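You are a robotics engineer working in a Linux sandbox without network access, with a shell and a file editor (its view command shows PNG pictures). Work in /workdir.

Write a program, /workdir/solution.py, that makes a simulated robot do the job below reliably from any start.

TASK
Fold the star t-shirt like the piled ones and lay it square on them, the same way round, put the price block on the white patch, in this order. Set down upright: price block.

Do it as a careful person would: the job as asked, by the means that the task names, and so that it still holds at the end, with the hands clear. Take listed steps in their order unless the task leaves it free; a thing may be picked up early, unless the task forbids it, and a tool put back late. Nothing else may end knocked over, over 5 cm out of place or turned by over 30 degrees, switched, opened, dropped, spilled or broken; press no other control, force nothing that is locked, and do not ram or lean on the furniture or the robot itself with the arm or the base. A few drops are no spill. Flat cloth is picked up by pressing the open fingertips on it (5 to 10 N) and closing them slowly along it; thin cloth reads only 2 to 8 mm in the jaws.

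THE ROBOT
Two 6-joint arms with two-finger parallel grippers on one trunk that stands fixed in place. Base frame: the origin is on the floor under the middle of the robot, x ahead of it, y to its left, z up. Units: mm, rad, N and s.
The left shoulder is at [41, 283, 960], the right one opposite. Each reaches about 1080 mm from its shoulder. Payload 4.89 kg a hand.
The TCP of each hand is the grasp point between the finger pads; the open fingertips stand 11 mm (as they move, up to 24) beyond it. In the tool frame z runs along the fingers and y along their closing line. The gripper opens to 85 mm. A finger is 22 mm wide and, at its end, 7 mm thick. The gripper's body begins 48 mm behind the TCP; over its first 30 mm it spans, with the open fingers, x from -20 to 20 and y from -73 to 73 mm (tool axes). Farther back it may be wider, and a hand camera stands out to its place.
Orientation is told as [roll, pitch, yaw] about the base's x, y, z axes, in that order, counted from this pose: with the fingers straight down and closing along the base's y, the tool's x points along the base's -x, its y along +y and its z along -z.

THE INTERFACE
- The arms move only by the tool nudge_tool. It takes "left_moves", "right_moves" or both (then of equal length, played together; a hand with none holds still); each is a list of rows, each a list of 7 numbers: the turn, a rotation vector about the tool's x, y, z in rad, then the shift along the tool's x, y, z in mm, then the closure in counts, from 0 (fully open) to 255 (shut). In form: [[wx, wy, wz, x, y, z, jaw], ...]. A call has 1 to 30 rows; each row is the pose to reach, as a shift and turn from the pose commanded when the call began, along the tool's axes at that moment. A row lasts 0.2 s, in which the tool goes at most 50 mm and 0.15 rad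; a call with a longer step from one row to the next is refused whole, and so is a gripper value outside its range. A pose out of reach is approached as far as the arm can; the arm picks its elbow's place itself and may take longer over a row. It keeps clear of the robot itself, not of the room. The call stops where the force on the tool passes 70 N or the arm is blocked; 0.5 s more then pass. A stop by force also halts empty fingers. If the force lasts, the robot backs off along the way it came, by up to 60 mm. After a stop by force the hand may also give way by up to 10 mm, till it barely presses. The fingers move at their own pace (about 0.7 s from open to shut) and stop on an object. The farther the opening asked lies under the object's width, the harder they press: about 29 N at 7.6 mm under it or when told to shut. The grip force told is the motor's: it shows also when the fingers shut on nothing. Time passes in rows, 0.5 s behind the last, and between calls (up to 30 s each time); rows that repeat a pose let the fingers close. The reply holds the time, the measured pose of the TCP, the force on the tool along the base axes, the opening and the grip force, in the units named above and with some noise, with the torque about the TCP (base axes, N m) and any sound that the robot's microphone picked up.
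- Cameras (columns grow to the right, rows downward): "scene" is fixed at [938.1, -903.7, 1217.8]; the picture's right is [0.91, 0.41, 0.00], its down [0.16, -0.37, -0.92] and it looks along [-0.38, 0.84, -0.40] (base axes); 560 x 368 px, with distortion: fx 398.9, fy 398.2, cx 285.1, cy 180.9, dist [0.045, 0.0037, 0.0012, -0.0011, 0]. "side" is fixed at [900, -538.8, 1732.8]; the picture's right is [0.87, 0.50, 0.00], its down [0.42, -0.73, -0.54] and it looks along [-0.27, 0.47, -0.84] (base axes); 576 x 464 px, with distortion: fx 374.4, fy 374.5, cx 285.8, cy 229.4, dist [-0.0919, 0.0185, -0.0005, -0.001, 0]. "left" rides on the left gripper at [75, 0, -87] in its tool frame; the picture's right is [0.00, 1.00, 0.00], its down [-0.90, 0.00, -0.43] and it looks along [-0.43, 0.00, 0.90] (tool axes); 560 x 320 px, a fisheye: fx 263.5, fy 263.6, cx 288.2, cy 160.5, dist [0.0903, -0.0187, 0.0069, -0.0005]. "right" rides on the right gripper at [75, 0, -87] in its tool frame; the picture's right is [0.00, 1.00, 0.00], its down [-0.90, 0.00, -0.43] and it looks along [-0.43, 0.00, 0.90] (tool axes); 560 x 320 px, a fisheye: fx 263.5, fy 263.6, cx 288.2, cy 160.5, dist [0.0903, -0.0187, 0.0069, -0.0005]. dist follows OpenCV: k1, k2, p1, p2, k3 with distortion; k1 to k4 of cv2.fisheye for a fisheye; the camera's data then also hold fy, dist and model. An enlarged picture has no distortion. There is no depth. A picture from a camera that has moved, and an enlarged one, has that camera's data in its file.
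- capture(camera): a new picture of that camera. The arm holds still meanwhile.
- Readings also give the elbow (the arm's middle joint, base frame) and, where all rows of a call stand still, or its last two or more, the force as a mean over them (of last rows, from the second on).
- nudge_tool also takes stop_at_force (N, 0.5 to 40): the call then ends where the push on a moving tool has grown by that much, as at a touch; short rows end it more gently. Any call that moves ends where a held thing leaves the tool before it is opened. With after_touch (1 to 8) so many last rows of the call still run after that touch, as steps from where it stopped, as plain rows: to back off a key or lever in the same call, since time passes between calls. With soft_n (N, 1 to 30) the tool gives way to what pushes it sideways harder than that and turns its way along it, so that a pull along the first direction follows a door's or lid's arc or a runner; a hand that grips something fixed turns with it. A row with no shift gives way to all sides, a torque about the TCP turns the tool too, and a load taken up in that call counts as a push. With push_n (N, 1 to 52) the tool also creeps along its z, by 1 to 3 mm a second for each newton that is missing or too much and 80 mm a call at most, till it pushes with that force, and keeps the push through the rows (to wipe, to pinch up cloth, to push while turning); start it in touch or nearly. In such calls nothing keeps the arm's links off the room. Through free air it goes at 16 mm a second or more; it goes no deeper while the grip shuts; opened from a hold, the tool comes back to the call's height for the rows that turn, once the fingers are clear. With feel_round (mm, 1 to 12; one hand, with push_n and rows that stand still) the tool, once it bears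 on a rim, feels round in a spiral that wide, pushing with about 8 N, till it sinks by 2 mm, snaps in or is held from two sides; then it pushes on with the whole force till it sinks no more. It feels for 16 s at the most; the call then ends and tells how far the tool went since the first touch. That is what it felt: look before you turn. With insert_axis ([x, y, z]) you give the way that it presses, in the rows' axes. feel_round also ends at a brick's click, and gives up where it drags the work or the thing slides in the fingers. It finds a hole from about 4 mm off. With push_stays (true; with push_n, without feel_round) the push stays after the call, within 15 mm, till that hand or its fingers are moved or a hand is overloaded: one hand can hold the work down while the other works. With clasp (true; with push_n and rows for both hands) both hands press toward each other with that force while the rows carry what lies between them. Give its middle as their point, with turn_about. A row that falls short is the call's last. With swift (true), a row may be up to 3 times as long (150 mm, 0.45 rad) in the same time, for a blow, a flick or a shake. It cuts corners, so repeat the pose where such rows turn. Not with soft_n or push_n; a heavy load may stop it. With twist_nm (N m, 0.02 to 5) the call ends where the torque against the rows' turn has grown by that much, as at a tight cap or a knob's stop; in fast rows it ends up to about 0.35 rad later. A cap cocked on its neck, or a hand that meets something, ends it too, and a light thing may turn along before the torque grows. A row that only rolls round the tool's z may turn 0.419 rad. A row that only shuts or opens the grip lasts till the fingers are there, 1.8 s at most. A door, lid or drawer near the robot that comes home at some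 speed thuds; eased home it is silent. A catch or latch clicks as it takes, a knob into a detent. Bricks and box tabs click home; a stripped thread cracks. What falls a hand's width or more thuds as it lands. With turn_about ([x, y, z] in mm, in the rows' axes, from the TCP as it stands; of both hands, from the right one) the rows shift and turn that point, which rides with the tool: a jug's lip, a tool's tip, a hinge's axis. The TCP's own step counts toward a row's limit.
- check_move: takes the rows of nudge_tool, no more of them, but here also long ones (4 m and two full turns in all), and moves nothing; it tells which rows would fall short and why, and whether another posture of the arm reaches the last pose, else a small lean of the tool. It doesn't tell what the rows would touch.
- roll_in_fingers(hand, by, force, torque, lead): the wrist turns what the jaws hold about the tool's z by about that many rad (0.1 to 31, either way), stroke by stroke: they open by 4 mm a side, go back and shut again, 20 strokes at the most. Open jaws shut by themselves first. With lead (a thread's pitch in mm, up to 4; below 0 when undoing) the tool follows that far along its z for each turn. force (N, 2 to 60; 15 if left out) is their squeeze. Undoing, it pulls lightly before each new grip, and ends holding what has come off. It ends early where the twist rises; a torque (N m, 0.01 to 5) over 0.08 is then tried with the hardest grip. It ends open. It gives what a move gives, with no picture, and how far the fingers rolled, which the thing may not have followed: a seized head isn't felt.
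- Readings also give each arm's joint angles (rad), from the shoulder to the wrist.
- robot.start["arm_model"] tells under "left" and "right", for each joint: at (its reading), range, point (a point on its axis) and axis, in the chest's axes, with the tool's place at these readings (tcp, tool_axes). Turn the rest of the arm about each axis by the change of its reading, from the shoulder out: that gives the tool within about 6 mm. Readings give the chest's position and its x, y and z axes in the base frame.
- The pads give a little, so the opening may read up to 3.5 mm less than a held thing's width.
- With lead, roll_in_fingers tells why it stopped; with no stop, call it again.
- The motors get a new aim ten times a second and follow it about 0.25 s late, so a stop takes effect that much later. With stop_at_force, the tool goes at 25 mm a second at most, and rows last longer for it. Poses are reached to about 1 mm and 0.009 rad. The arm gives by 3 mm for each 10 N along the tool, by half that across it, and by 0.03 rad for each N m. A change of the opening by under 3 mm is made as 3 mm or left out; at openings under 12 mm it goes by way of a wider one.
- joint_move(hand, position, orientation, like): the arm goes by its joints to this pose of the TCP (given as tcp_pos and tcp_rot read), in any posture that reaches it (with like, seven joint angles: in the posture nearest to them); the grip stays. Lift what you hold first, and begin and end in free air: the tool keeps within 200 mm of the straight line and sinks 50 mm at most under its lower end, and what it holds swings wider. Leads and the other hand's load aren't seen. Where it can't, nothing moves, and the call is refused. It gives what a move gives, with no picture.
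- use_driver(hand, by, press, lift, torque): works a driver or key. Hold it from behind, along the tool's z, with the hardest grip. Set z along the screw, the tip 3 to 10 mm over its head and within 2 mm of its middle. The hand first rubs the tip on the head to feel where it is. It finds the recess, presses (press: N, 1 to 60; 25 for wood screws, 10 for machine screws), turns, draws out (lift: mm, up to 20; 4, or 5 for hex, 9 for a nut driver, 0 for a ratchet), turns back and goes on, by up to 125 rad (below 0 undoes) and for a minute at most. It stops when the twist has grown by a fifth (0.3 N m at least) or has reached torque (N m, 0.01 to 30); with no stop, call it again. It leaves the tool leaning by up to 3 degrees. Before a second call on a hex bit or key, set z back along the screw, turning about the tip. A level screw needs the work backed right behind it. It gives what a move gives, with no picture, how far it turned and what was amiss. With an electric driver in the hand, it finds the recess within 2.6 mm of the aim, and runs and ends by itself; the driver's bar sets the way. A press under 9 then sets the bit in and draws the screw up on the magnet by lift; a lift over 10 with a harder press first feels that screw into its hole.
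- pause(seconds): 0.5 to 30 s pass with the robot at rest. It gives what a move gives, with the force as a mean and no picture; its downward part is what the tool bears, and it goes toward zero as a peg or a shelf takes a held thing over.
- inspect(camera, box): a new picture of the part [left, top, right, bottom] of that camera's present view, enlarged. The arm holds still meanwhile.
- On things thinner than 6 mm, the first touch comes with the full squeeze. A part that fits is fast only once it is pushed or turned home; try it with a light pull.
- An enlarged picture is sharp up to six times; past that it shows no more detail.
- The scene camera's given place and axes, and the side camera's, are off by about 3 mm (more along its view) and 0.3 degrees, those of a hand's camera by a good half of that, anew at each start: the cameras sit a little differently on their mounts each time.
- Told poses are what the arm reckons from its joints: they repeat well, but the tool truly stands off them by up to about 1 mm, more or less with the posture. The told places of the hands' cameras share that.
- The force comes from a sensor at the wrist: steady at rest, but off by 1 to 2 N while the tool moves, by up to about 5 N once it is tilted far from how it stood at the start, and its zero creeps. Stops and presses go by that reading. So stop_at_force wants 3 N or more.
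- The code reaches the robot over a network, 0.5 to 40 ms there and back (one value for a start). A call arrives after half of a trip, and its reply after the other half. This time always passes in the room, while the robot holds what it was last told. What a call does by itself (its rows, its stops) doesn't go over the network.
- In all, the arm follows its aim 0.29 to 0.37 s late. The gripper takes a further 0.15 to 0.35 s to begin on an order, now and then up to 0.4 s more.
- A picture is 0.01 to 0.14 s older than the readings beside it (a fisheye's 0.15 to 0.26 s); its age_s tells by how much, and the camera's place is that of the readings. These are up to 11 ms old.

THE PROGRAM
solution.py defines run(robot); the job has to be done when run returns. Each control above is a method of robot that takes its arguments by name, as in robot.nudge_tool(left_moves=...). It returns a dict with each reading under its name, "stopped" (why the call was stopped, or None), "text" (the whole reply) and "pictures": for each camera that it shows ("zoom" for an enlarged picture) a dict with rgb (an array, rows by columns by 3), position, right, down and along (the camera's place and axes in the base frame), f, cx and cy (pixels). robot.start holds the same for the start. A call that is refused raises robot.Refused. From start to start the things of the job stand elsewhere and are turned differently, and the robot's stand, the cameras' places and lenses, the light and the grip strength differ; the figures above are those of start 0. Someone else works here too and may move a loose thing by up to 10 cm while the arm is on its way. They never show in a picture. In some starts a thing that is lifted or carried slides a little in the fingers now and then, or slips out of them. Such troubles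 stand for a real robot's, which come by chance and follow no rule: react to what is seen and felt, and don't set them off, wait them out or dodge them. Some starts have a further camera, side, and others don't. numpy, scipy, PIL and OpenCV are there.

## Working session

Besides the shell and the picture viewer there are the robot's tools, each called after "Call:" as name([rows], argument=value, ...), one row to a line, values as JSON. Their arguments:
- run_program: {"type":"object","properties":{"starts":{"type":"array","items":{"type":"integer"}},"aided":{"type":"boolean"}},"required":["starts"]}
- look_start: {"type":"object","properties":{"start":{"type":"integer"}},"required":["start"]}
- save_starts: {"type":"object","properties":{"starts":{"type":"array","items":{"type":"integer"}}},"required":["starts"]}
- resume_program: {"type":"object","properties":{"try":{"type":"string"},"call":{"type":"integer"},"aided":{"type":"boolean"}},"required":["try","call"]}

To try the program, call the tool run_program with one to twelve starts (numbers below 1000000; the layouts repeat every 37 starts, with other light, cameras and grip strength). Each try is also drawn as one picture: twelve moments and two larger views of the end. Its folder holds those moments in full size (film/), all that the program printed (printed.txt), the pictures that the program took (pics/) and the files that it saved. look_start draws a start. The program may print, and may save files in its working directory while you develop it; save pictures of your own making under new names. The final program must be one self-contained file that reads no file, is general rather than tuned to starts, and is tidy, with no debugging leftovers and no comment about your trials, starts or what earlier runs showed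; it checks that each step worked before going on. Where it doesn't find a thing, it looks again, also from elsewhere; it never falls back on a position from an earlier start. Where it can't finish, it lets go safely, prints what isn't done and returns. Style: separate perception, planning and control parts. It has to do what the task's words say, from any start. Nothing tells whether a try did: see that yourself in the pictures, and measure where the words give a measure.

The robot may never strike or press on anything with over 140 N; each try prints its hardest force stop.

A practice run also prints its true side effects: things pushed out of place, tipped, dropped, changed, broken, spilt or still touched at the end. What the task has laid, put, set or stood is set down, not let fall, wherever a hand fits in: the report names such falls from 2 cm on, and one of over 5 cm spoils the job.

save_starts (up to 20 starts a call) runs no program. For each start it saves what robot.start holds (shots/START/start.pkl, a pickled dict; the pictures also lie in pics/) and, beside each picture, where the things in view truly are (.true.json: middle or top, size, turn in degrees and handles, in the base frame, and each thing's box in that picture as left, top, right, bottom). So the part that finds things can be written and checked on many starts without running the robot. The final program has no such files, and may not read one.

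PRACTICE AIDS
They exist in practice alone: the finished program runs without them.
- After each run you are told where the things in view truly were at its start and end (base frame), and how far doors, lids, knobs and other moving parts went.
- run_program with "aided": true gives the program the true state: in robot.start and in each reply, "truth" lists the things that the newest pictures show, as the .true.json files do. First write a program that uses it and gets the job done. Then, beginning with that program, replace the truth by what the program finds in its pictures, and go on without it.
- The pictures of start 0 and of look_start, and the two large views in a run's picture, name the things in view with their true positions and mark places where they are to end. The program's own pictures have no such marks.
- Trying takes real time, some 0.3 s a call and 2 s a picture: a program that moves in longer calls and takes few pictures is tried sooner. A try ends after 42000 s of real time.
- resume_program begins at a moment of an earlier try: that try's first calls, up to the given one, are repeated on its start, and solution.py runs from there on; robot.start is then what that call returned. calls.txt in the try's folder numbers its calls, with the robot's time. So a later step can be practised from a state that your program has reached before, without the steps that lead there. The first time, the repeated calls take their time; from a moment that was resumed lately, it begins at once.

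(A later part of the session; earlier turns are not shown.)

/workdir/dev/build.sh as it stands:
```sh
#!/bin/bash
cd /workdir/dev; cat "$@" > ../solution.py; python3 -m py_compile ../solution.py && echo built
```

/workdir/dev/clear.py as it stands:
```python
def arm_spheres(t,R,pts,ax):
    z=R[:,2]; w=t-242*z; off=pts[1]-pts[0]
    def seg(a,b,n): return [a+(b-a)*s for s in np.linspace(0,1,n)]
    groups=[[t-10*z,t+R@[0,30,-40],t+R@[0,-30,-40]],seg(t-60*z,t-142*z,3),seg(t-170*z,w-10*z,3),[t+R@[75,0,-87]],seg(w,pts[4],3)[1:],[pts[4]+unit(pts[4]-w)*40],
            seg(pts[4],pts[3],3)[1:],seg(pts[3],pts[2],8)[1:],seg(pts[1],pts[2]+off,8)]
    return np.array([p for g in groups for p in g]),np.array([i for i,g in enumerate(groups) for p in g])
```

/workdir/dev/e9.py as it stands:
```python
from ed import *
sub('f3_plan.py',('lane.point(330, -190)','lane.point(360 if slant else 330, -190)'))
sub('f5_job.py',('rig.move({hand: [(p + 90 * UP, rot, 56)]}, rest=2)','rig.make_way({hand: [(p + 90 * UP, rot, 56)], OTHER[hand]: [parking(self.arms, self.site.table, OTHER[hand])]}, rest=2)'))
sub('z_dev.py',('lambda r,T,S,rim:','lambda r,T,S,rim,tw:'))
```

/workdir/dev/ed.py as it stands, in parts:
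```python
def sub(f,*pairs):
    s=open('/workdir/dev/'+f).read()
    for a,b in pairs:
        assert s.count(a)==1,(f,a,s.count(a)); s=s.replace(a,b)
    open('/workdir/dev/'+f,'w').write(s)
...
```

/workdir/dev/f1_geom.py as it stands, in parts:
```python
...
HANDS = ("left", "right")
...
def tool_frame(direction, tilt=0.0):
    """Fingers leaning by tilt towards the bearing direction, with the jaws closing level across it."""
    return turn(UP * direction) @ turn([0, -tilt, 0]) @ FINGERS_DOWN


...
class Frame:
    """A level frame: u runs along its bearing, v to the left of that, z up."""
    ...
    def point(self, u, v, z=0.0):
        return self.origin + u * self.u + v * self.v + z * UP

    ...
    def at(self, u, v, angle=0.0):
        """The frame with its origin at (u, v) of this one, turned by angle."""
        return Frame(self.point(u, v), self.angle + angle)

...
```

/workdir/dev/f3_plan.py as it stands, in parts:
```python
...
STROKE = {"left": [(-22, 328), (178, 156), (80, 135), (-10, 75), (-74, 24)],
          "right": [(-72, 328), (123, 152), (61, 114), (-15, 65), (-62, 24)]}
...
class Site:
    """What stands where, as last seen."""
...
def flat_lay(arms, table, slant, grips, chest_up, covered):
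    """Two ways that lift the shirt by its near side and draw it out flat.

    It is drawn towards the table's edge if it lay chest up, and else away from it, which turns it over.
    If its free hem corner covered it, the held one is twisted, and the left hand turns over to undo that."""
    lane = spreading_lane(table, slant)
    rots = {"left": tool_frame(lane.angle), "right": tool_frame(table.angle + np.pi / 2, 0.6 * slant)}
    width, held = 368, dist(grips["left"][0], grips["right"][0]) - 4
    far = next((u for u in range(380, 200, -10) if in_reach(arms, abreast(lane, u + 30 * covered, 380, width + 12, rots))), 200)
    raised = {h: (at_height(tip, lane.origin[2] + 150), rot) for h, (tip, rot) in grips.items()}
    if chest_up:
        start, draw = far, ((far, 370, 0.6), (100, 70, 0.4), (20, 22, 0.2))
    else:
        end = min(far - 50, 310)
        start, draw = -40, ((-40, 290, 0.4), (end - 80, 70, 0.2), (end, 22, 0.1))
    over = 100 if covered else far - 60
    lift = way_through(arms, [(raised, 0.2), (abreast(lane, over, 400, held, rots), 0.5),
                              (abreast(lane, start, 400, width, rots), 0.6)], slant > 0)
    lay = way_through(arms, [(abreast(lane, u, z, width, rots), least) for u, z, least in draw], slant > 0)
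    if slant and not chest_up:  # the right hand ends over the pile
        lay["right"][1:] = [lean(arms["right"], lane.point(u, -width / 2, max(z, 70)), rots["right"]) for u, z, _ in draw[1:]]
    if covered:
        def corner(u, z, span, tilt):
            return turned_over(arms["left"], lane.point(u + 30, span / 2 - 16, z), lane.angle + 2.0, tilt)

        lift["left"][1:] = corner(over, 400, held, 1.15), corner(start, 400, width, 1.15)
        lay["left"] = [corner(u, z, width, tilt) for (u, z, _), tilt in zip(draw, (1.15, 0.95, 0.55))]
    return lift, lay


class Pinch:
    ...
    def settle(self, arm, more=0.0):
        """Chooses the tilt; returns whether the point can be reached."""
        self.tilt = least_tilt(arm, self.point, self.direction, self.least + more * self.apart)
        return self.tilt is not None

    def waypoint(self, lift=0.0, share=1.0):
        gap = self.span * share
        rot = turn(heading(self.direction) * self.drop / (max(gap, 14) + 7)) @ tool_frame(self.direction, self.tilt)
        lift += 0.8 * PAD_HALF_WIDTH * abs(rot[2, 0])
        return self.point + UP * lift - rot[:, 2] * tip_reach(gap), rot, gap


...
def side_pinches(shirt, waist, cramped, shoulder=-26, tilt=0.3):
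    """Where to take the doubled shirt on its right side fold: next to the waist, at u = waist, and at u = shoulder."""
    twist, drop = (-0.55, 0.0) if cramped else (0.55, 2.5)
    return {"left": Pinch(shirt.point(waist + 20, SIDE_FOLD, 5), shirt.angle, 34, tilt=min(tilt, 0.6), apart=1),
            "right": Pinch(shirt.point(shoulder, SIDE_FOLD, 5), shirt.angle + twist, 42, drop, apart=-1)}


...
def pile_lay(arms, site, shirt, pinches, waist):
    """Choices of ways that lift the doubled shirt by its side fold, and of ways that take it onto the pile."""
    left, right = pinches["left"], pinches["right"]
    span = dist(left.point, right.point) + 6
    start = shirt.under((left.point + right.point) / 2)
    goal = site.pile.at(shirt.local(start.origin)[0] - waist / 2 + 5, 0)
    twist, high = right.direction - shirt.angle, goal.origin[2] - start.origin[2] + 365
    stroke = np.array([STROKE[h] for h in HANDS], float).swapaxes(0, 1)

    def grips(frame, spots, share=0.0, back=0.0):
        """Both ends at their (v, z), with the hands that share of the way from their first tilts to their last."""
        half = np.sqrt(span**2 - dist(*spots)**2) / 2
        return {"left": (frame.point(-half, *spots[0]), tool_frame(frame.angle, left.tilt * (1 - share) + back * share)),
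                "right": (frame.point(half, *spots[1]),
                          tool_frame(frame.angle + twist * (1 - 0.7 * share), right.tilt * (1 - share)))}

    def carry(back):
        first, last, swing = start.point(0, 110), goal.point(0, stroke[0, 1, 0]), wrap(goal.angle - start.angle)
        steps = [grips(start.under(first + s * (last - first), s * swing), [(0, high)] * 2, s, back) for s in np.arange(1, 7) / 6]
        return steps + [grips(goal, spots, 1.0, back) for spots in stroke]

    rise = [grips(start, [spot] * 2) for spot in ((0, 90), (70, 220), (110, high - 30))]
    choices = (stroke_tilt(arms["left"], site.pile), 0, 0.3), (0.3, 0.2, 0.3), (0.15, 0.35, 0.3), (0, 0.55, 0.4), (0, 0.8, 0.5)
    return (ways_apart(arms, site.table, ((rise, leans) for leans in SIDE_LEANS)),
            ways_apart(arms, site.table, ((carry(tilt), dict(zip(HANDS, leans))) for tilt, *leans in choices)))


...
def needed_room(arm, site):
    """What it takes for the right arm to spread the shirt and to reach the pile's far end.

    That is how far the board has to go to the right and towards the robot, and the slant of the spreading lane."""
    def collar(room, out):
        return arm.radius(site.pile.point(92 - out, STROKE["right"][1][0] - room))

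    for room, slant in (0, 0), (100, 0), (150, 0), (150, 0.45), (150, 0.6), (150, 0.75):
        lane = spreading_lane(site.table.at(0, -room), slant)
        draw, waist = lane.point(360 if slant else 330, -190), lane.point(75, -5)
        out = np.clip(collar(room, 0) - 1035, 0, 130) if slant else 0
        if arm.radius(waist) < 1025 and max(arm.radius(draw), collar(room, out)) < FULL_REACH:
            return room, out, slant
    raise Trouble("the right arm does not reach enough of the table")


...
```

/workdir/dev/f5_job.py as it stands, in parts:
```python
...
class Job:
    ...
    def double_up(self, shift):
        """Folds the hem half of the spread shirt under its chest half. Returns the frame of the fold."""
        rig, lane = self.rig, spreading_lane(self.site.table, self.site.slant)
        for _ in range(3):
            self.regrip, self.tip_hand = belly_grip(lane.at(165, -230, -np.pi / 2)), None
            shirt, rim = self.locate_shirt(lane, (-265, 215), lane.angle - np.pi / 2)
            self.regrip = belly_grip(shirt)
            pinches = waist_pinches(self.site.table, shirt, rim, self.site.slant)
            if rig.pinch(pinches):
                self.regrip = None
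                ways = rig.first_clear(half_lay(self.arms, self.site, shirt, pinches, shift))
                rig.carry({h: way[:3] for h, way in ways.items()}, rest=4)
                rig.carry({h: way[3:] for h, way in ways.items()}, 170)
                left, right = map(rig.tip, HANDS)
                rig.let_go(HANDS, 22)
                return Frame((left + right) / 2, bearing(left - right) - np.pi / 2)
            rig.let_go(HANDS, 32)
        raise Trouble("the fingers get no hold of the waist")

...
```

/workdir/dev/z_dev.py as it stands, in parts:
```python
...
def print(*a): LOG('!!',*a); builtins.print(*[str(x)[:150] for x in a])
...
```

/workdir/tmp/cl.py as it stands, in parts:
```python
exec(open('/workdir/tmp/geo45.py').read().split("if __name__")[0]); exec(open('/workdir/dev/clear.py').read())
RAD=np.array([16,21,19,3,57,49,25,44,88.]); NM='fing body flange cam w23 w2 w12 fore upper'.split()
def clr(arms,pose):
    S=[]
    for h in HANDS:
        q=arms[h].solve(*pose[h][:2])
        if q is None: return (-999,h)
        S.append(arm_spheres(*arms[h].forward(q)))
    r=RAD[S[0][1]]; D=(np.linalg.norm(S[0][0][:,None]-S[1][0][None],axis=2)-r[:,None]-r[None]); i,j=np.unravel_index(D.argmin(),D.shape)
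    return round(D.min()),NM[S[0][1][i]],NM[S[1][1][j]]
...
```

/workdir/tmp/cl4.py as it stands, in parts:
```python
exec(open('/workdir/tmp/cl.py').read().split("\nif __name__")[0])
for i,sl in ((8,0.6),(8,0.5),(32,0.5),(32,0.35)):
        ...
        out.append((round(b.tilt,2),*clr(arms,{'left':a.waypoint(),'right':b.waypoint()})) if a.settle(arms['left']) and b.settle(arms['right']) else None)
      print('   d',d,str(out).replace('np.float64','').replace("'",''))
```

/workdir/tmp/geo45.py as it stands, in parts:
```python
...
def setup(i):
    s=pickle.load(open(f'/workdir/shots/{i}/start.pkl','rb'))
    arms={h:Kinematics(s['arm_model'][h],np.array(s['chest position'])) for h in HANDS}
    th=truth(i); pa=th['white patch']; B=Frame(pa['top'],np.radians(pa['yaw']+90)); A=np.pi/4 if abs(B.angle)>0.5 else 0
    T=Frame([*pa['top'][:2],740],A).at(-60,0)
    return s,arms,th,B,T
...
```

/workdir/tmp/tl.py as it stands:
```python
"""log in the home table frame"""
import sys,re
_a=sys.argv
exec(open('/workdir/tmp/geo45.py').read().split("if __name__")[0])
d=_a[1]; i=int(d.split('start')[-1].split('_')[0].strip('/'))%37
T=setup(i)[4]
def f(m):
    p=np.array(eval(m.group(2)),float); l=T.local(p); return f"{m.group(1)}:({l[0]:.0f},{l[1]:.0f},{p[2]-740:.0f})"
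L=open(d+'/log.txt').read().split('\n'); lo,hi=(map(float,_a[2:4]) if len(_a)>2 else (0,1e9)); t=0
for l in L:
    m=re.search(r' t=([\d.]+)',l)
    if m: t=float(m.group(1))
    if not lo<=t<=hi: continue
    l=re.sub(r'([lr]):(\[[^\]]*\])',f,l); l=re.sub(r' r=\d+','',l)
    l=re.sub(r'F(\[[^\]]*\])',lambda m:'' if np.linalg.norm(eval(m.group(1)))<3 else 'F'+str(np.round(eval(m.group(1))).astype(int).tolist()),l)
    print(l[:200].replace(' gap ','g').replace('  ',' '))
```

```bash
cd /workdir; python3 tmp/tl.py tmp/fake/0_start8 150 215 | uniq | head -50; cat > tmp/cl5.py <<'E'
exec(open('/workdir/tmp/cl.py').read().split("\nif __name__")[0])
for i,outs in ((8,(130,150)),(32,(75,110,140))):
    s,arms,th,B,T=setup(i); T2=T.at(0,-150)
    for v,a in ((410,0),(410,-0.15),(410,0.3),(370,0)):
      sh=T2.at(178,v,a-np.pi/2).at(220,0)
      for tw in (-0.55,-1.0,0.55):
        out=[]
        for m in (0,0.25,0.5,0.7):
            P=side_pinches(sh,-220,True); P['right'].direction=sh.angle+tw
            ok=all(p.settle(arms[h],m) for h,p in P.items())
            out.append((round(P['left'].tilt,2),round(P['right'].tilt,2),*clr(arms,{h:p.waypoint() for h,p in P.items()})) if ok else None)
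        print(i,v,a,tw,str(out).replace('np.float64','').replace("'",''))
    for o in outs:
        site=Site(); site.table=T2; site.pile=Frame(T.point(230-o,-154,50),T.angle)
        sh=T2.at(178,410,-np.pi/2).at(220,0)
        for tw in (-0.55,0.55):
          P=side_pinches(sh,-220,True); [p.settle(arms[h]) for h,p in P.items()]; P['right'].direction=sh.angle+tw
          print('out',o,tw,[(round(float(np.arccos(-w['left'][-1][1][2,2])),2),round(float(np.arccos(-w['right'][-1][1][2,2])),2),*min((clr(arms,{h:w[h][k] for h in HANDS}),k) for k in range(11))) for w in pile_lay(arms,site,sh,P,-220)[1]])
E
python3 tmp/cl5.py | tr -d "'"
```

```text
  t=151.0 n=15 l:(386,220,42) g4.0 r:(152,-75,90) g4.0 
  t=153.3 n=9 l:(389,235,169) g45.0 r:(140,-87,216) g45.0 
== double_up
  t=156.6 n=14 l:(205,111,592) g85.0 r:(-190,-361,241) g85.0 
seek the star [([594, 272, 740], -79.4), '']
flat hem -435.0 [array([-221., 141.]), array([-221., -124.])]
  check short 8
  check short 1
  check short 4
  t=159.9 n=14 l:(269,73,95) g32.0 r:(33,222,93) g32.0 
  t=161.0 n=3 l:(269,73,25) g32.0 r:(33,222,23) g32.0 
  t=163.3 n=9 l:(269,73,27) g4.0 r:(30,222,25) F[0, 0, 5]g4.0 
  t=164.8 n=5 l:(269,73,51) g4.0 r:(30,222,49) g4.0 
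pinch True {'left': 0.0, 'right': 0.9}
  check short -12
  check short -30
tilts {'left': 0.3, 'right': 0.38}
  t=168.9 n=18 l:(322,17,278) g4.0 r:(47,4,278) g4.0 
  t=172.0 n=13 l:(322,297,43) g4.0 r:(46,283,42) g4.0 
  t=174.3 n=9 l:(322,307,175) g21.999999999999996 r:(39,273,174) g21.999999999999996 
tilts fold [186.0, 290.0] 0.0
== slide_board
== lay_on_pile
  t=177.2 n=12 l:(134,490,241) g85.0 r:(18,-152,317) g85.0 
seek the pile [([731, 237, 788], 46.0), [220, 184], ([812, 321, 788], 46.0)]
  t=179.9 n=11 l:(221,190,487) g85.0 r:(-190,-361,241) g85.0 
seek the star [([633, 447, 740], -45.0), '']
half waist [-224.0, -5.0] top -5.0 end -5.0 b -140.0 158.0
  t=182.8 n=12 l:(90,336,190) g34.0 
  t=186.3 n=15 l:(90,276,98) g34.0 r:(88,87,97) g42.0 
  t=187.4 n=3 l:(90,276,28) g34.0 r:(88,87,27) g42.0 
  t=189.7 n=9 l:(91,277,31) g4.0 r:(87,86,31) F[0, 0, 5]g4.0 
  t=191.2 n=5 l:(91,277,55) g4.0 r:(87,86,55) g4.0 
pinch True {'left': 0.3, 'right': -0.3}
tilts {'left': 0.3, 'right': 1.07}
  t=194.1 n=12 l:(200,280,406) g4.0 r:(182,79,394) g4.0 
The shirt is taken up anew: the arms find no clear way.
Not done: folding the shirt, as it did not come out right.
Not done: placing the price block, which comes after the shirt.
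== put_down
  t=196.4 n=9 r:(158,69,505) g59.99999999999999 
  t=200.1 n=16 l:(118,-112,629) g4.0 r:(-190,-361,241) g85.0 
  t=205.2 n=23 l:(130,240,64) g4.0 
  t=207.5 n=9 l:(130,240,192) g59.99999999999999 
== draw_board
tilts draw 70 0.15
  t=209.6 n=8 l:(134,490,241) g85.0 r:(-130,-151,35) g66.0 
  t=210.3 n=1 r:(-130,-151,20) g66.0 
  t=211.2 n=2 r:(-44,-149,20) g66.0 
  t=213.5 n=9 r:(-47,-150,146) g66.0 
8 410 0 -0.55 [((0.3), (-0.25), 142, body, cam), ((0.55), (-0.25), 160, fing, cam), ((0.8), (-0.5), 177, fing, fing), ((1.0), (-0.7), 185, fing, fing)]
8 410 0 -1.0 [((0.3), (-0.2), 137, fing, fing), ((0.55), (-0.25), 146, fing, fing), ((0.8), (-0.5), 161, fing, fing), ((1.0), (-0.7), 172, fing, fing)]
8 410 0 0.55 [None, None, None, None]
8 410 -0.15 -0.55 [((0.3), (-0.1), 127, body, cam), ((0.55), (-0.25), 160, fing, cam), ((0.8), (-0.5), 177, fing, fing), ((1.0), (-0.7), 185, fing, fing)]
8 410 -0.15 -1.0 [((0.3), (-0.1), 133, fing, fing), ((0.55), (-0.25), 146, fing, fing), ((0.8), (-0.5), 158, upper, w23), ((1.0), (-0.7), 172, fing, fing)]
8 410 -0.15 0.55 [None, None, None, None]
8 410 0.3 -0.55 [None, None, None, None]
8 410 0.3 -1.0 [((0.3), (-0.55), 150, fing, fing), ((0.55), (-0.55), 157, fing, fing), ((0.8), (-0.55), 163, fing, fing), ((1.0), (-0.7), 172, fing, fing)]
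8 410 0.3 0.55 [None, None, None, None]
8 370 0 -0.55 [((0.3), (-0.25), 142, body, cam), ((0.55), (-0.25), 160, fing, cam), ((0.8), (-0.5), 177, fing, fing), ((1.0), (-0.7), 185, fing, fing)]
8 370 0 -1.0 [((0.3), (-0.15), 135, fing, fing), ((0.55), (-0.25), 146, fing, fing), ((0.8), (-0.5), 161, fing, fing), ((1.0), (-0.7), 172, fing, fing)]
8 370 0 0.55 [((0.3), (0.45), 61, w23, w23), ((0.55), (0.45), 94, fing, cam), ((0.8), (0.45), 103, fing, cam), None]
out 130 -0.55 []
out 130 0.55 []
out 150 -0.55 []
out 150 0.55 []
32 410 0 -0.55 [((0.3), (0.0), 117, fing, cam), ((0.55), (-0.25), 160, fing, cam), ((0.8), (-0.5), 177, fing, fing), ((1.0), (-0.7), 185, fing, fing)]
32 410 0 -1.0 [((0.3), (0.0), 129, fing, fing), ((0.55), (-0.25), 146, fing, fing), ((0.8), (-0.5), 161, fing, fing), ((1.0), (-0.7), 171, fing, fing)]
32 410 0 0.55 [((0.3), (0.0), 117, fing, cam), ((0.55), (-0.05), 138, fing, cam), ((0.8), (-0.05), 145, fing, cam), ((1.0), (-0.05), 150, fing, cam)]
32 410 -0.15 -0.55 [((0.3), (0.0), 117, fing, cam), ((0.55), (-0.25), 160, fing, cam), ((0.8), (-0.5), 177, fing, fing), ((1.0), (-0.7), 185, fing, fing)]
32 410 -0.15 -1.0 [((0.3), (0.0), 129, fing, fing), ((0.55), (-0.25), 146, fing, fing), ((0.8), (-0.5), 161, fing, fing), ((1.0), (-0.7), 172, fing, fing)]
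32 410 -0.15 0.55 [((0.3), (0.0), 117, fing, cam), ((0.55), (-0.25), 160, fing, cam), ((0.8), (-0.45), 176, fing, fing), ((1.0), (-0.45), 180, fing, fing)]
32 410 0.3 -0.55 [((0.3), (-0.55), 165, fing, fing), ((0.55), (-0.55), 172, fing, fing), ((1.5), (-0.55), 187, fing, fing), ((1.5), (-0.7), 191, fing, fing)]
32 410 0.3 -1.0 [((0.3), (-0.3), 141, fing, fing), ((0.55), (-0.3), 148, fing, fing), ((1.5), (-0.5), 173, fing, fing), ((1.5), (-0.7), 179, fing, fing)]
32 410 0.3 0.55 [((0.3), (0.35), 83, w23, w23), ((0.55), (0.35), 100, fing, cam), ((1.5), (0.35), 124, fing, cam), None]
32 370 0 -0.55 [((0.3), (0.0), 117, fing, cam), ((0.55), (-0.25), 160, fing, cam), ((0.8), (-0.5), 177, fing, fing), ((1.0), (-0.7), 185, fing, fing)]
32 370 0 -1.0 [((0.3), (0.0), 129, fing, fing), ((0.55), (-0.25), 146, fing, fing), ((0.8), (-0.5), 161, fing, fing), ((1.0), (-0.7), 172, fing, fing)]
32 370 0 0.55 [((0.3), (0.0), 117, fing, cam), ((0.55), (-0.1), 143, fing, cam), ((0.8), (-0.1), 151, fing, cam), ((1.0), (-0.1), 155, fing, cam)]
out 75 -0.55 [(0.3, 0.72, (-49, body, w23), 10), (0.36, 0.72, (-23, body, w23), 10), (0.38, 0.72, (0, cam, w2), 10), (0.55, 0.79, (30, fing, body), 5)]
out 75 0.55 [(0.3, 0.72, (-49, body, w23), 10), (0.36, 0.72, (-23, body, w23), 10), (0.38, 0.72, (0, cam, w2), 10), (0.55, 0.79, (29, fing, body), 5)]
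out 110 -0.55 [(0.3, 0.55, (-52, flange, w2), 10), (0.36, 0.55, (-23, body, w2), 10), (0.38, 0.55, (2, cam, w23), 5), (0.55, 0.63, (30, fing, w23), 5), (0.8, 0.72, (58, fing, w23), 5)]
out 110 0.55 [(0.3, 0.55, (-52, flange, w2), 10), (0.36, 0.55, (-23, body, w2), 10), (0.38, 0.55, (2, cam, w23), 5), (0.55, 0.63, (30, fing, w23), 5), (0.8, 0.72, (58, fing, w23), 5)]
out 140 -0.55 [(0.3, 0.43, (-36, body, w23), 5), (0.36, 0.43, (-16, body, w23), 5), (0.38, 0.43, (0, cam, w2), 5), (0.55, 0.52, (32, fing, w23), 5), (0.8, 0.62, (54, fing, w23), 5)]
out 140 0.55 [(0.3, 0.43, (-36, body, w23), 5), (0.36, 0.43, (-16, body, w23), 5), (0.38, 0.43, (0, cam, w2), 5), (0.55, 0.52, (32, fing, w23), 5), (0.8, 0.62, (54, fing, w23), 5)]
```

View /workdir/runs/051_start695608/pics/020_right.png

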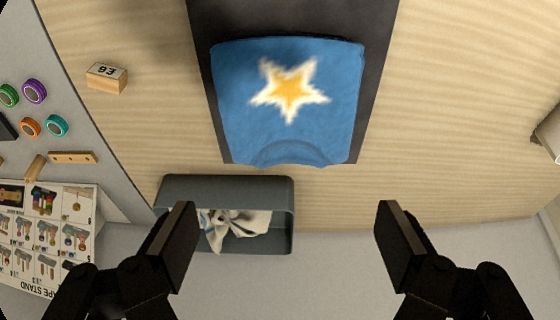

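```bash
cd /workdir/dev; cat > e10.py <<'E'
from ed import *
sub('f3_plan.py',
('collar(room, 0) - 1035, 0, 130)','collar(room, 0) - 1010, 0, 135)'),
('first, last, swing = start.point(0, 110)','first, last, swing = start.point(0, peel)'),
('((0, 90), (70, 220), (110, high - 30))','((0, 90), (peel - 40, 220), (peel, high - 30))'),
('''    stroke = np.array([STROKE[h] for h in HANDS], float).swapaxes(0, 1)
''','''    stroke, peel = np.array([STROKE[h] for h in HANDS], float).swapaxes(0, 1), 50 if site.slant else 110
'''),
('''    rots = {"left": tool_frame(lane.angle), "right": tool_frame(table.angle + np.pi / 2, 0.6 * slant)}
''','''    rots = {"left": tool_frame(lane.angle), "right": tool_frame(table.angle + np.pi / 2)}
'''))
sub('f5_job.py',('rim, self.site.slant)','rim, 1.3 * self.site.slant)'))
E
python3 e10.py; ./build.sh f1_geom.py f2_see.py f3_plan.py f4_rig.py f5_job.py z_dev.py; cd ..; export NB=14; python3 dev/fake2.py 8 32;  STAR=0 python3 dev/fake2.py 8 32;  STAR=0.5 REDO=1 python3 dev/fake2.py 8 32; python3 -c "
print([(s,s%37) for s in range(3830,4100) if s%37 in (8,32)])"
```

```text
built
8 t 311.0 cpu 13 bad 2 [(135.6, 'near', 14), (170.6, 'near', 14)] ['push -148 0.2 l 76.0', 'draw -70 0.15', 'draw -68 0.15', "{'right': 0.34}", "{'left': 0.3, 'right': 0.38}", 'fold [186.0, 290.0] 0.0', "{'left': 0.3, 'right': 0.79}", "{'left': 0.55, 'right': 0.72}", 'draw 70 0.15', 'draw 57 0.15', 'push 148 0.15 l 76.0'] [] 
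32 t 308.1 cpu 11 bad 4 [(134.0, 'near', 14), (165.1, 'near', 13), (168.2, 'near', 11), (169.7, 'near', 14)] ['push -150 0.2 l 76.0', 'draw -70 0.15', 'draw -38 0.15', "{'right': 0.28}", "{'left': 0.0, 'right': 0.05}", 'fold [186.0, 260.0] 0.0', "{'left': 0.3, 'right': 0.5}", "{'left': 0.55, 'right': 0.63}", 'draw 70 0.15', 'draw 30 0.15', 'push 150 0.1 l 76.0'] [] 
8 t 312.2 cpu 13 bad 2 [(135.6, 'near', 14), (171.8, 'near', 14)] ['push -148 0.2 l 76.0', 'draw -70 0.15', 'draw -68 0.15', "{'right': 0.34}", "{'left': 0.3, 'right': 0.38}", 'fold [186.0, 290.0] 0.0', "{'left': 0.3, 'right': 0.79}", "{'left': 0.55, 'right': 0.72}", 'draw 70 0.15', 'draw 57 0.15', 'push 148 0.15 l 76.0'] [] 
32 t 309.3 cpu 11 bad 4 [(134.0, 'near', 14), (166.3, 'near', 13), (169.4, 'near', 11), (170.9, 'near', 14)] ['push -150 0.2 l 76.0', 'draw -70 0.15', 'draw -38 0.15', "{'right': 0.28}", "{'left': 0.0, 'right': 0.05}", 'fold [186.0, 260.0] 0.0', "{'left': 0.3, 'right': 0.5}", "{'left': 0.55, 'right': 0.63}", 'draw 70 0.15', 'draw 30 0.15', 'push 150 0.1 l 76.0'] [] 
8 t 499.1 cpu 23 bad 5 [(135.6, 'near', 14), (171.8, 'near', 14), (322.1, 'near', 13), (329.5, 'near', 14), (358.7, 'near', 14)] ['push -148 0.2 l 76.0', 'draw -70 0.15', 'draw -68 0.15', "{'right': 0.34}", "{'left': 0.3, 'right': 0.38}", 'fold [186.0, 290.0] 0.0', "{'left': 0.3, 'right': 0.79}", "{'left': 0.55, 'right': 0.72}", "{'right': 0.33}", "{'left': 0.3, 'right': 0.38}", 'fold [186.0, 290.0] 0.0', "{'left': 0.3, 'right': 0.79}", "{'left': 0.55, 'right': 0.72}", 'draw 70 0.15', 'draw 57 0.15', 'push 148 0.15 l 76.0'] ['The shirt is taken up anew: it lies 40 mm off the pile.'] 
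32 t 495.3 cpu 19 bad 7 [(134.0, 'near', 14), (166.7, 'near', 13), (169.8, 'near', 11), (171.3, 'near', 14), (352.3, 'near', 13), (355.4, 'near', 11), (356.9, 'near', 14)] ['push -150 0.2 l 76.0', 'draw -70 0.15', 'draw -38 0.15', "{'right': 0.28}", "{'left': 0.0, 'right': 0.05}", 'fold [186.0, 260.0] 0.0', "{'left': 0.3, 'right': 0.5}", "{'left': 0.55, 'right': 0.63}", "{'right': 0.28}", "{'left': 0.0, 'right': 0.05}", 'fold [186.0, 260.0] 0.0', "{'left': 0.3, 'right': 0.5}", "{'left': 0.55, 'right': 0.63}", 'draw 70 0.15', 'draw 30 0.15', 'push 150 0.1 l 76.0'] ['The shirt is taken up anew: it lies 40 mm off the pile.'] 
[(3843, 32), (3856, 8), (3880, 32), (3893, 8), (3917, 32), (3930, 8), (3954, 32), (3967, 8), (3991, 32), (4004, 8), (4028, 32), (4041, 8), (4065, 32), (4078, 8)]
```

```bash
cd /workdir/dev; echo "PASSES=3" > v2.py; ./build.sh f1_geom.py f2_see.py f3_plan.py f4_rig.py f5_job.py z_dev.py v2.py
```

```text
built
```

Call:
run_program(starts=[3843,3856,3880,3893], aided=true)

```text
start 3843: the program ran to its end; ended at 153 s after 115 calls; force stops 0; side effects: stall board was pushed out of place; picture: runs/052_start3843/film.png
truly, at the start (base frame, mm): blue star t-shirt middle [244.0, 823.0, 778.0], its own corners (two of the hem, then the upper outer ends) [[179.0, 800.0, 746.0], [232.0, 818.0, 745.0], [301.0, 744.0, 745.0], [161.0, 881.0, 749.0]], the middle of its top edge [329.0, 848.0, 745.0], 21% lying open; price block middle [802.0, 174.0, 755.0], turned 129.0 degrees; white patch top [592.0, 257.0, 748.0], turned -45.0 degrees; folded blue t-shirt middle [718.0, 375.0, 779.0], turned -44.0 degrees; folded blue t-shirt middle [722.0, 385.0, 758.0], turned -47.0 degrees; black stall board middle [690.0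, 354.0, 744.0], turned -45.0 degrees
truly, at the end (base frame, mm): blue star t-shirt middle [243.0, 823.0, 777.0], its own corners (two of the hem, then the upper outer ends) [[178.0, 799.0, 746.0], [231.0, 818.0, 745.0], [301.0, 744.0, 745.0], [160.0, 880.0, 749.0]], the middle of its top edge [329.0, 848.0, 746.0], 21% lying open; price block middle [745.0, 35.0, 763.0], turned -169.0 degrees; white patch top [667.0, 22.0, 748.0], turned 11.0 degrees; white tub middle [238.0, 817.0, 780.0], turned -70.0 degrees; black stall board middle [640.0, 157.0, 744.0], turned 11.0 degrees; folded blue t-shirt middle [636.0, 193.0, 779.0], turned 13.0 degrees; folded blue t-shirt middle [629.0, 197.0, 758.0], turned 11.0 degrees; purple dotty washi roll middle [952.0, 65.0, 747.0], turned -3.0 degrees; green dotty washi roll middle [1009.0, 8.0, 747.0], turned -114.0 degrees
Not done: folding the shirt, as a move ended early: stopped in row 6 (right hand): the held thing left the tool; the commanded pose is now the measure
Not done: placing the price block, which comes after the shirt.
Not done: putting the board back, as a move ended early: a pose is out of reach.

start 3856: the program ran to its end; ended at 171 s after 120 calls; force stops 0; side effects: stall board was pushed out of place; picture: runs/052_start3856/film.png
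truly, at the start (base frame, mm): blue star t-shirt middle [244.0, 865.0, 778.0], its own corners (two of the hem, then the upper outer ends) [[186.0, 828.0, 746.0], [234.0, 858.0, 745.0], [318.0, 801.0, 745.0], [151.0, 903.0, 749.0]], the middle of its top edge [322.0, 908.0, 745.0], 21% lying open; price block middle [858.0, 215.0, 755.0], turned 113.0 degrees; white patch top [596.0, 317.0, 748.0], turned -44.0 degrees; folded blue t-shirt middle [720.0, 437.0, 779.0], turned -43.0 degrees; folded blue t-shirt middle [724.0, 447.0, 758.0], turned -46.0 degrees; black stall board middle [692.0, 415.0, 744.0], turned -44.0 degrees
truly, at the end (base frame, mm): blue star t-shirt middle [245.0, 862.0, 777.0], its own corners (two of the hem, then the upper outer ends) [[187.0, 824.0, 746.0], [235.0, 854.0, 745.0], [318.0, 797.0, 745.0], [152.0, 899.0, 749.0]], the middle of its top edge [324.0, 904.0, 745.0], 20% lying open; price block middle [768.0, 94.0, 763.0], turned 158.0 degrees; white patch top [696.0, 121.0, 748.0], turned -22.0 degrees; white tub middle [241.0, 855.0, 780.0], turned -58.0 degrees; purple dotty washi roll middle [987.0, 100.0, 747.0], turned -3.0 degrees; black stall board middle [749.0, 248.0, 744.0], turned -22.0 degrees
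Not done: folding the shirt, as a move ended early: stopped in row 6 (right hand): the held thing left the tool; the commanded pose is now the measure
Not done: placing the price block, which comes after the shirt.
Not done: putting the board back, as a move ended early: stopped in row 6 (right hand): the held thing left the tool; the commanded pose is now the me

start 3880: the program ran to its end; ended at 353 s after 232 calls; force stops 3, the hardest at 111 N; side effects: none; picture: runs/052_start3880/film.png
truly, at the start (base frame, mm): blue star t-shirt middle [244.0, 823.0, 778.0], its own corners (two of the hem, then the upper outer ends) [[179.0, 800.0, 746.0], [232.0, 818.0, 745.0], [301.0, 744.0, 745.0], [161.0, 881.0, 749.0]], the middle of its top edge [329.0, 848.0, 745.0], 21% lying open; price block middle [802.0, 174.0, 755.0], turned 129.0 degrees; white patch top [592.0, 257.0, 748.0], turned -45.0 degrees
truly, at the end (base frame, mm): blue star t-shirt middle [676.0, 213.0, 775.0], its own corners (two of the hem, then the upper outer ends) [[752.0, 369.0, 791.0], [625.0, 201.0, 771.0], [727.0, 179.0, 747.0], [714.0, 364.0, 797.0]], the middle of its top edge [772.0, 182.0, 742.0], 34% lying open; price block middle [652.0, 196.0, 763.0], turned 136.0 degrees; white patch top [592.0, 253.0, 748.0], turned -43.0 degrees; white tub middle [239.0, 816.0, 780.0], turned -71.0 degrees; purple dotty washi roll middle [952.0, 65.0, 747.0], turned -3.0 degrees; green dotty washi roll middle [1009.0, 8.0, 747.0], turned -114.0 degrees
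The shirt is taken up anew: a move ended early: a pose is out of reach.
The shirt is taken up anew: a move ended early: stopped in row 6 (left hand): the force on the tool passed its limit at 111 N (the readings are from a
The shirt is taken up anew: a move ended early: stopped in row 4 (left hand): the force on the tool passed its limit at 102 N (the readings are from a
Not done: folding the shirt, as it did not come out right.
Not done: placing the price block, which comes after the shirt.
Not done: laying the shirt down, as a move ended early: stopped in row 5 (left hand): the force on the tool passed its limit at 99 N (the readings are

start 3893: the program ran to its end; ended at 145 s after 112 calls; force stops 0; side effects: stall board was pushed out of place; picture: runs/052_start3893/film.png
truly, at the start (base frame, mm): blue star t-shirt middle [244.0, 865.0, 778.0], its own corners (two of the hem, then the upper outer ends) [[186.0, 828.0, 746.0], [234.0, 858.0, 745.0], [318.0, 801.0, 745.0], [151.0, 903.0, 749.0]], the middle of its top edge [322.0, 908.0, 745.0], 21% lying open; price block middle [858.0, 215.0, 755.0], turned 113.0 degrees; white patch top [596.0, 317.0, 748.0], turned -44.0 degrees; folded blue t-shirt middle [720.0, 437.0, 779.0], turned -43.0 degrees; black stall board middle [692.0, 415.0, 744.0], turned -44.0 degrees; folded blue t-shirt middle [724.0, 447.0, 758.0], turned -46.0 degrees
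truly, at the end (base frame, mm): blue star t-shirt middle [242.0, 867.0, 778.0], its own corners (two of the hem, then the upper outer ends) [[184.0, 830.0, 746.0], [232.0, 859.0, 745.0], [315.0, 802.0, 745.0], [149.0, 904.0, 749.0]], the middle of its top edge [320.0, 909.0, 745.0], 21% lying open; price block middle [793.0, 100.0, 763.0], turned 170.0 degrees; white patch top [710.0, 126.0, 748.0], turned -14.0 degrees; white tub middle [238.0, 860.0, 780.0], turned -58.0 degrees; purple dotty washi roll middle [987.0, 100.0, 747.0], turned -3.0 degrees
Not done: folding the shirt, as a move ended early: stopped in row 6 (right hand): the held thing left the tool; the commanded pose is now the measure
Not done: placing the price block, which comes after the shirt.
Not done: putting the board back, as a move ended early: stopped in row 6 (right hand): the held thing left the tool; the commanded pose is now the me
```

```bash
cd /workdir; ls; ls dev; ls runs | tail -20; cat tmp/starts.txt; wc -l dev/f*.py dev/old11/f*.py
```

```text
__pycache__
dev
pics
runs
shots
solution.py
start0
tmp
a1.py
a2.py
a3.py
a4.py
a5.py
a6.py
a7.py
a8.py
base0.py
build.sh
clear.py
d_dev.py
e1.py
e10.py
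e2.py
e3.py
e4.py
e5.py
e6.py
e7.py
e8.py
e9.py
ed.py
edges.json
f1_geom.py
f2_see.py
f3_plan.py
f4_rig.py
f5_job.py
fake.py
fake2.py
fake_sil.py
grid.py
h.py
h2.py
kin0.py
lib.py
old1
old10
old11
old2
old3
old4
old5
old6
old7
old8
old9
p1_geom.py
p2_cam.py
p3_top.py
p4_rig.py
p5_hang.py
p6_things.py
sheet.py
sum.sh
tops.py
util.py
v.py
v2.py
x1.py
x2.py
x3.py
x4.py
x5.py
x6.py
z_dev.py
047_start3629
048_start3635
049_start3629
050_start3628
051_start277078
051_start277454
051_start326840
051_start368224
051_start455948
051_start695608
051_start702291
051_start797794
051_start80137
051_start877252
051_start909081
051_start991632
052_start3843
052_start3856
052_start3880
052_start3893
[123595, 982076, 496593, 93446, 24223, 697015, 348146, 841060, 435810, 666118, 958279, 855031, 202409, 428131, 198811, 374642, 634255, 197775, 300121, 312892, 730136, 649257, 90343, 680708, 702291, 368224, 326840, 80137, 277078, 797794, 877252, 991632, 695608, 909081, 277454, 455948, 540527, 249588, 174112, 779728, 930880, 363992, 893376, 372938, 997949, 240140, 427350, 485903, 409937, 181980, 919268, 839799, 500891, 402031, 968694, 782489, 836456, 340489, 653582, 893488]   165 dev/f1_geom.py
   324 dev/f2_see.py
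   427 dev/f3_plan.py
   175 dev/f4_rig.py
   515 dev/f5_job.py
    78 dev/fake.py
    70 dev/fake2.py
    17 dev/fake_sil.py
   165 dev/old11/f1_geom.py
   324 dev/old11/f2_see.py
   384 dev/old11/f3_plan.py
   175 dev/old11/f4_rig.py
   485 dev/old11/f5_job.py
  3304 total
```

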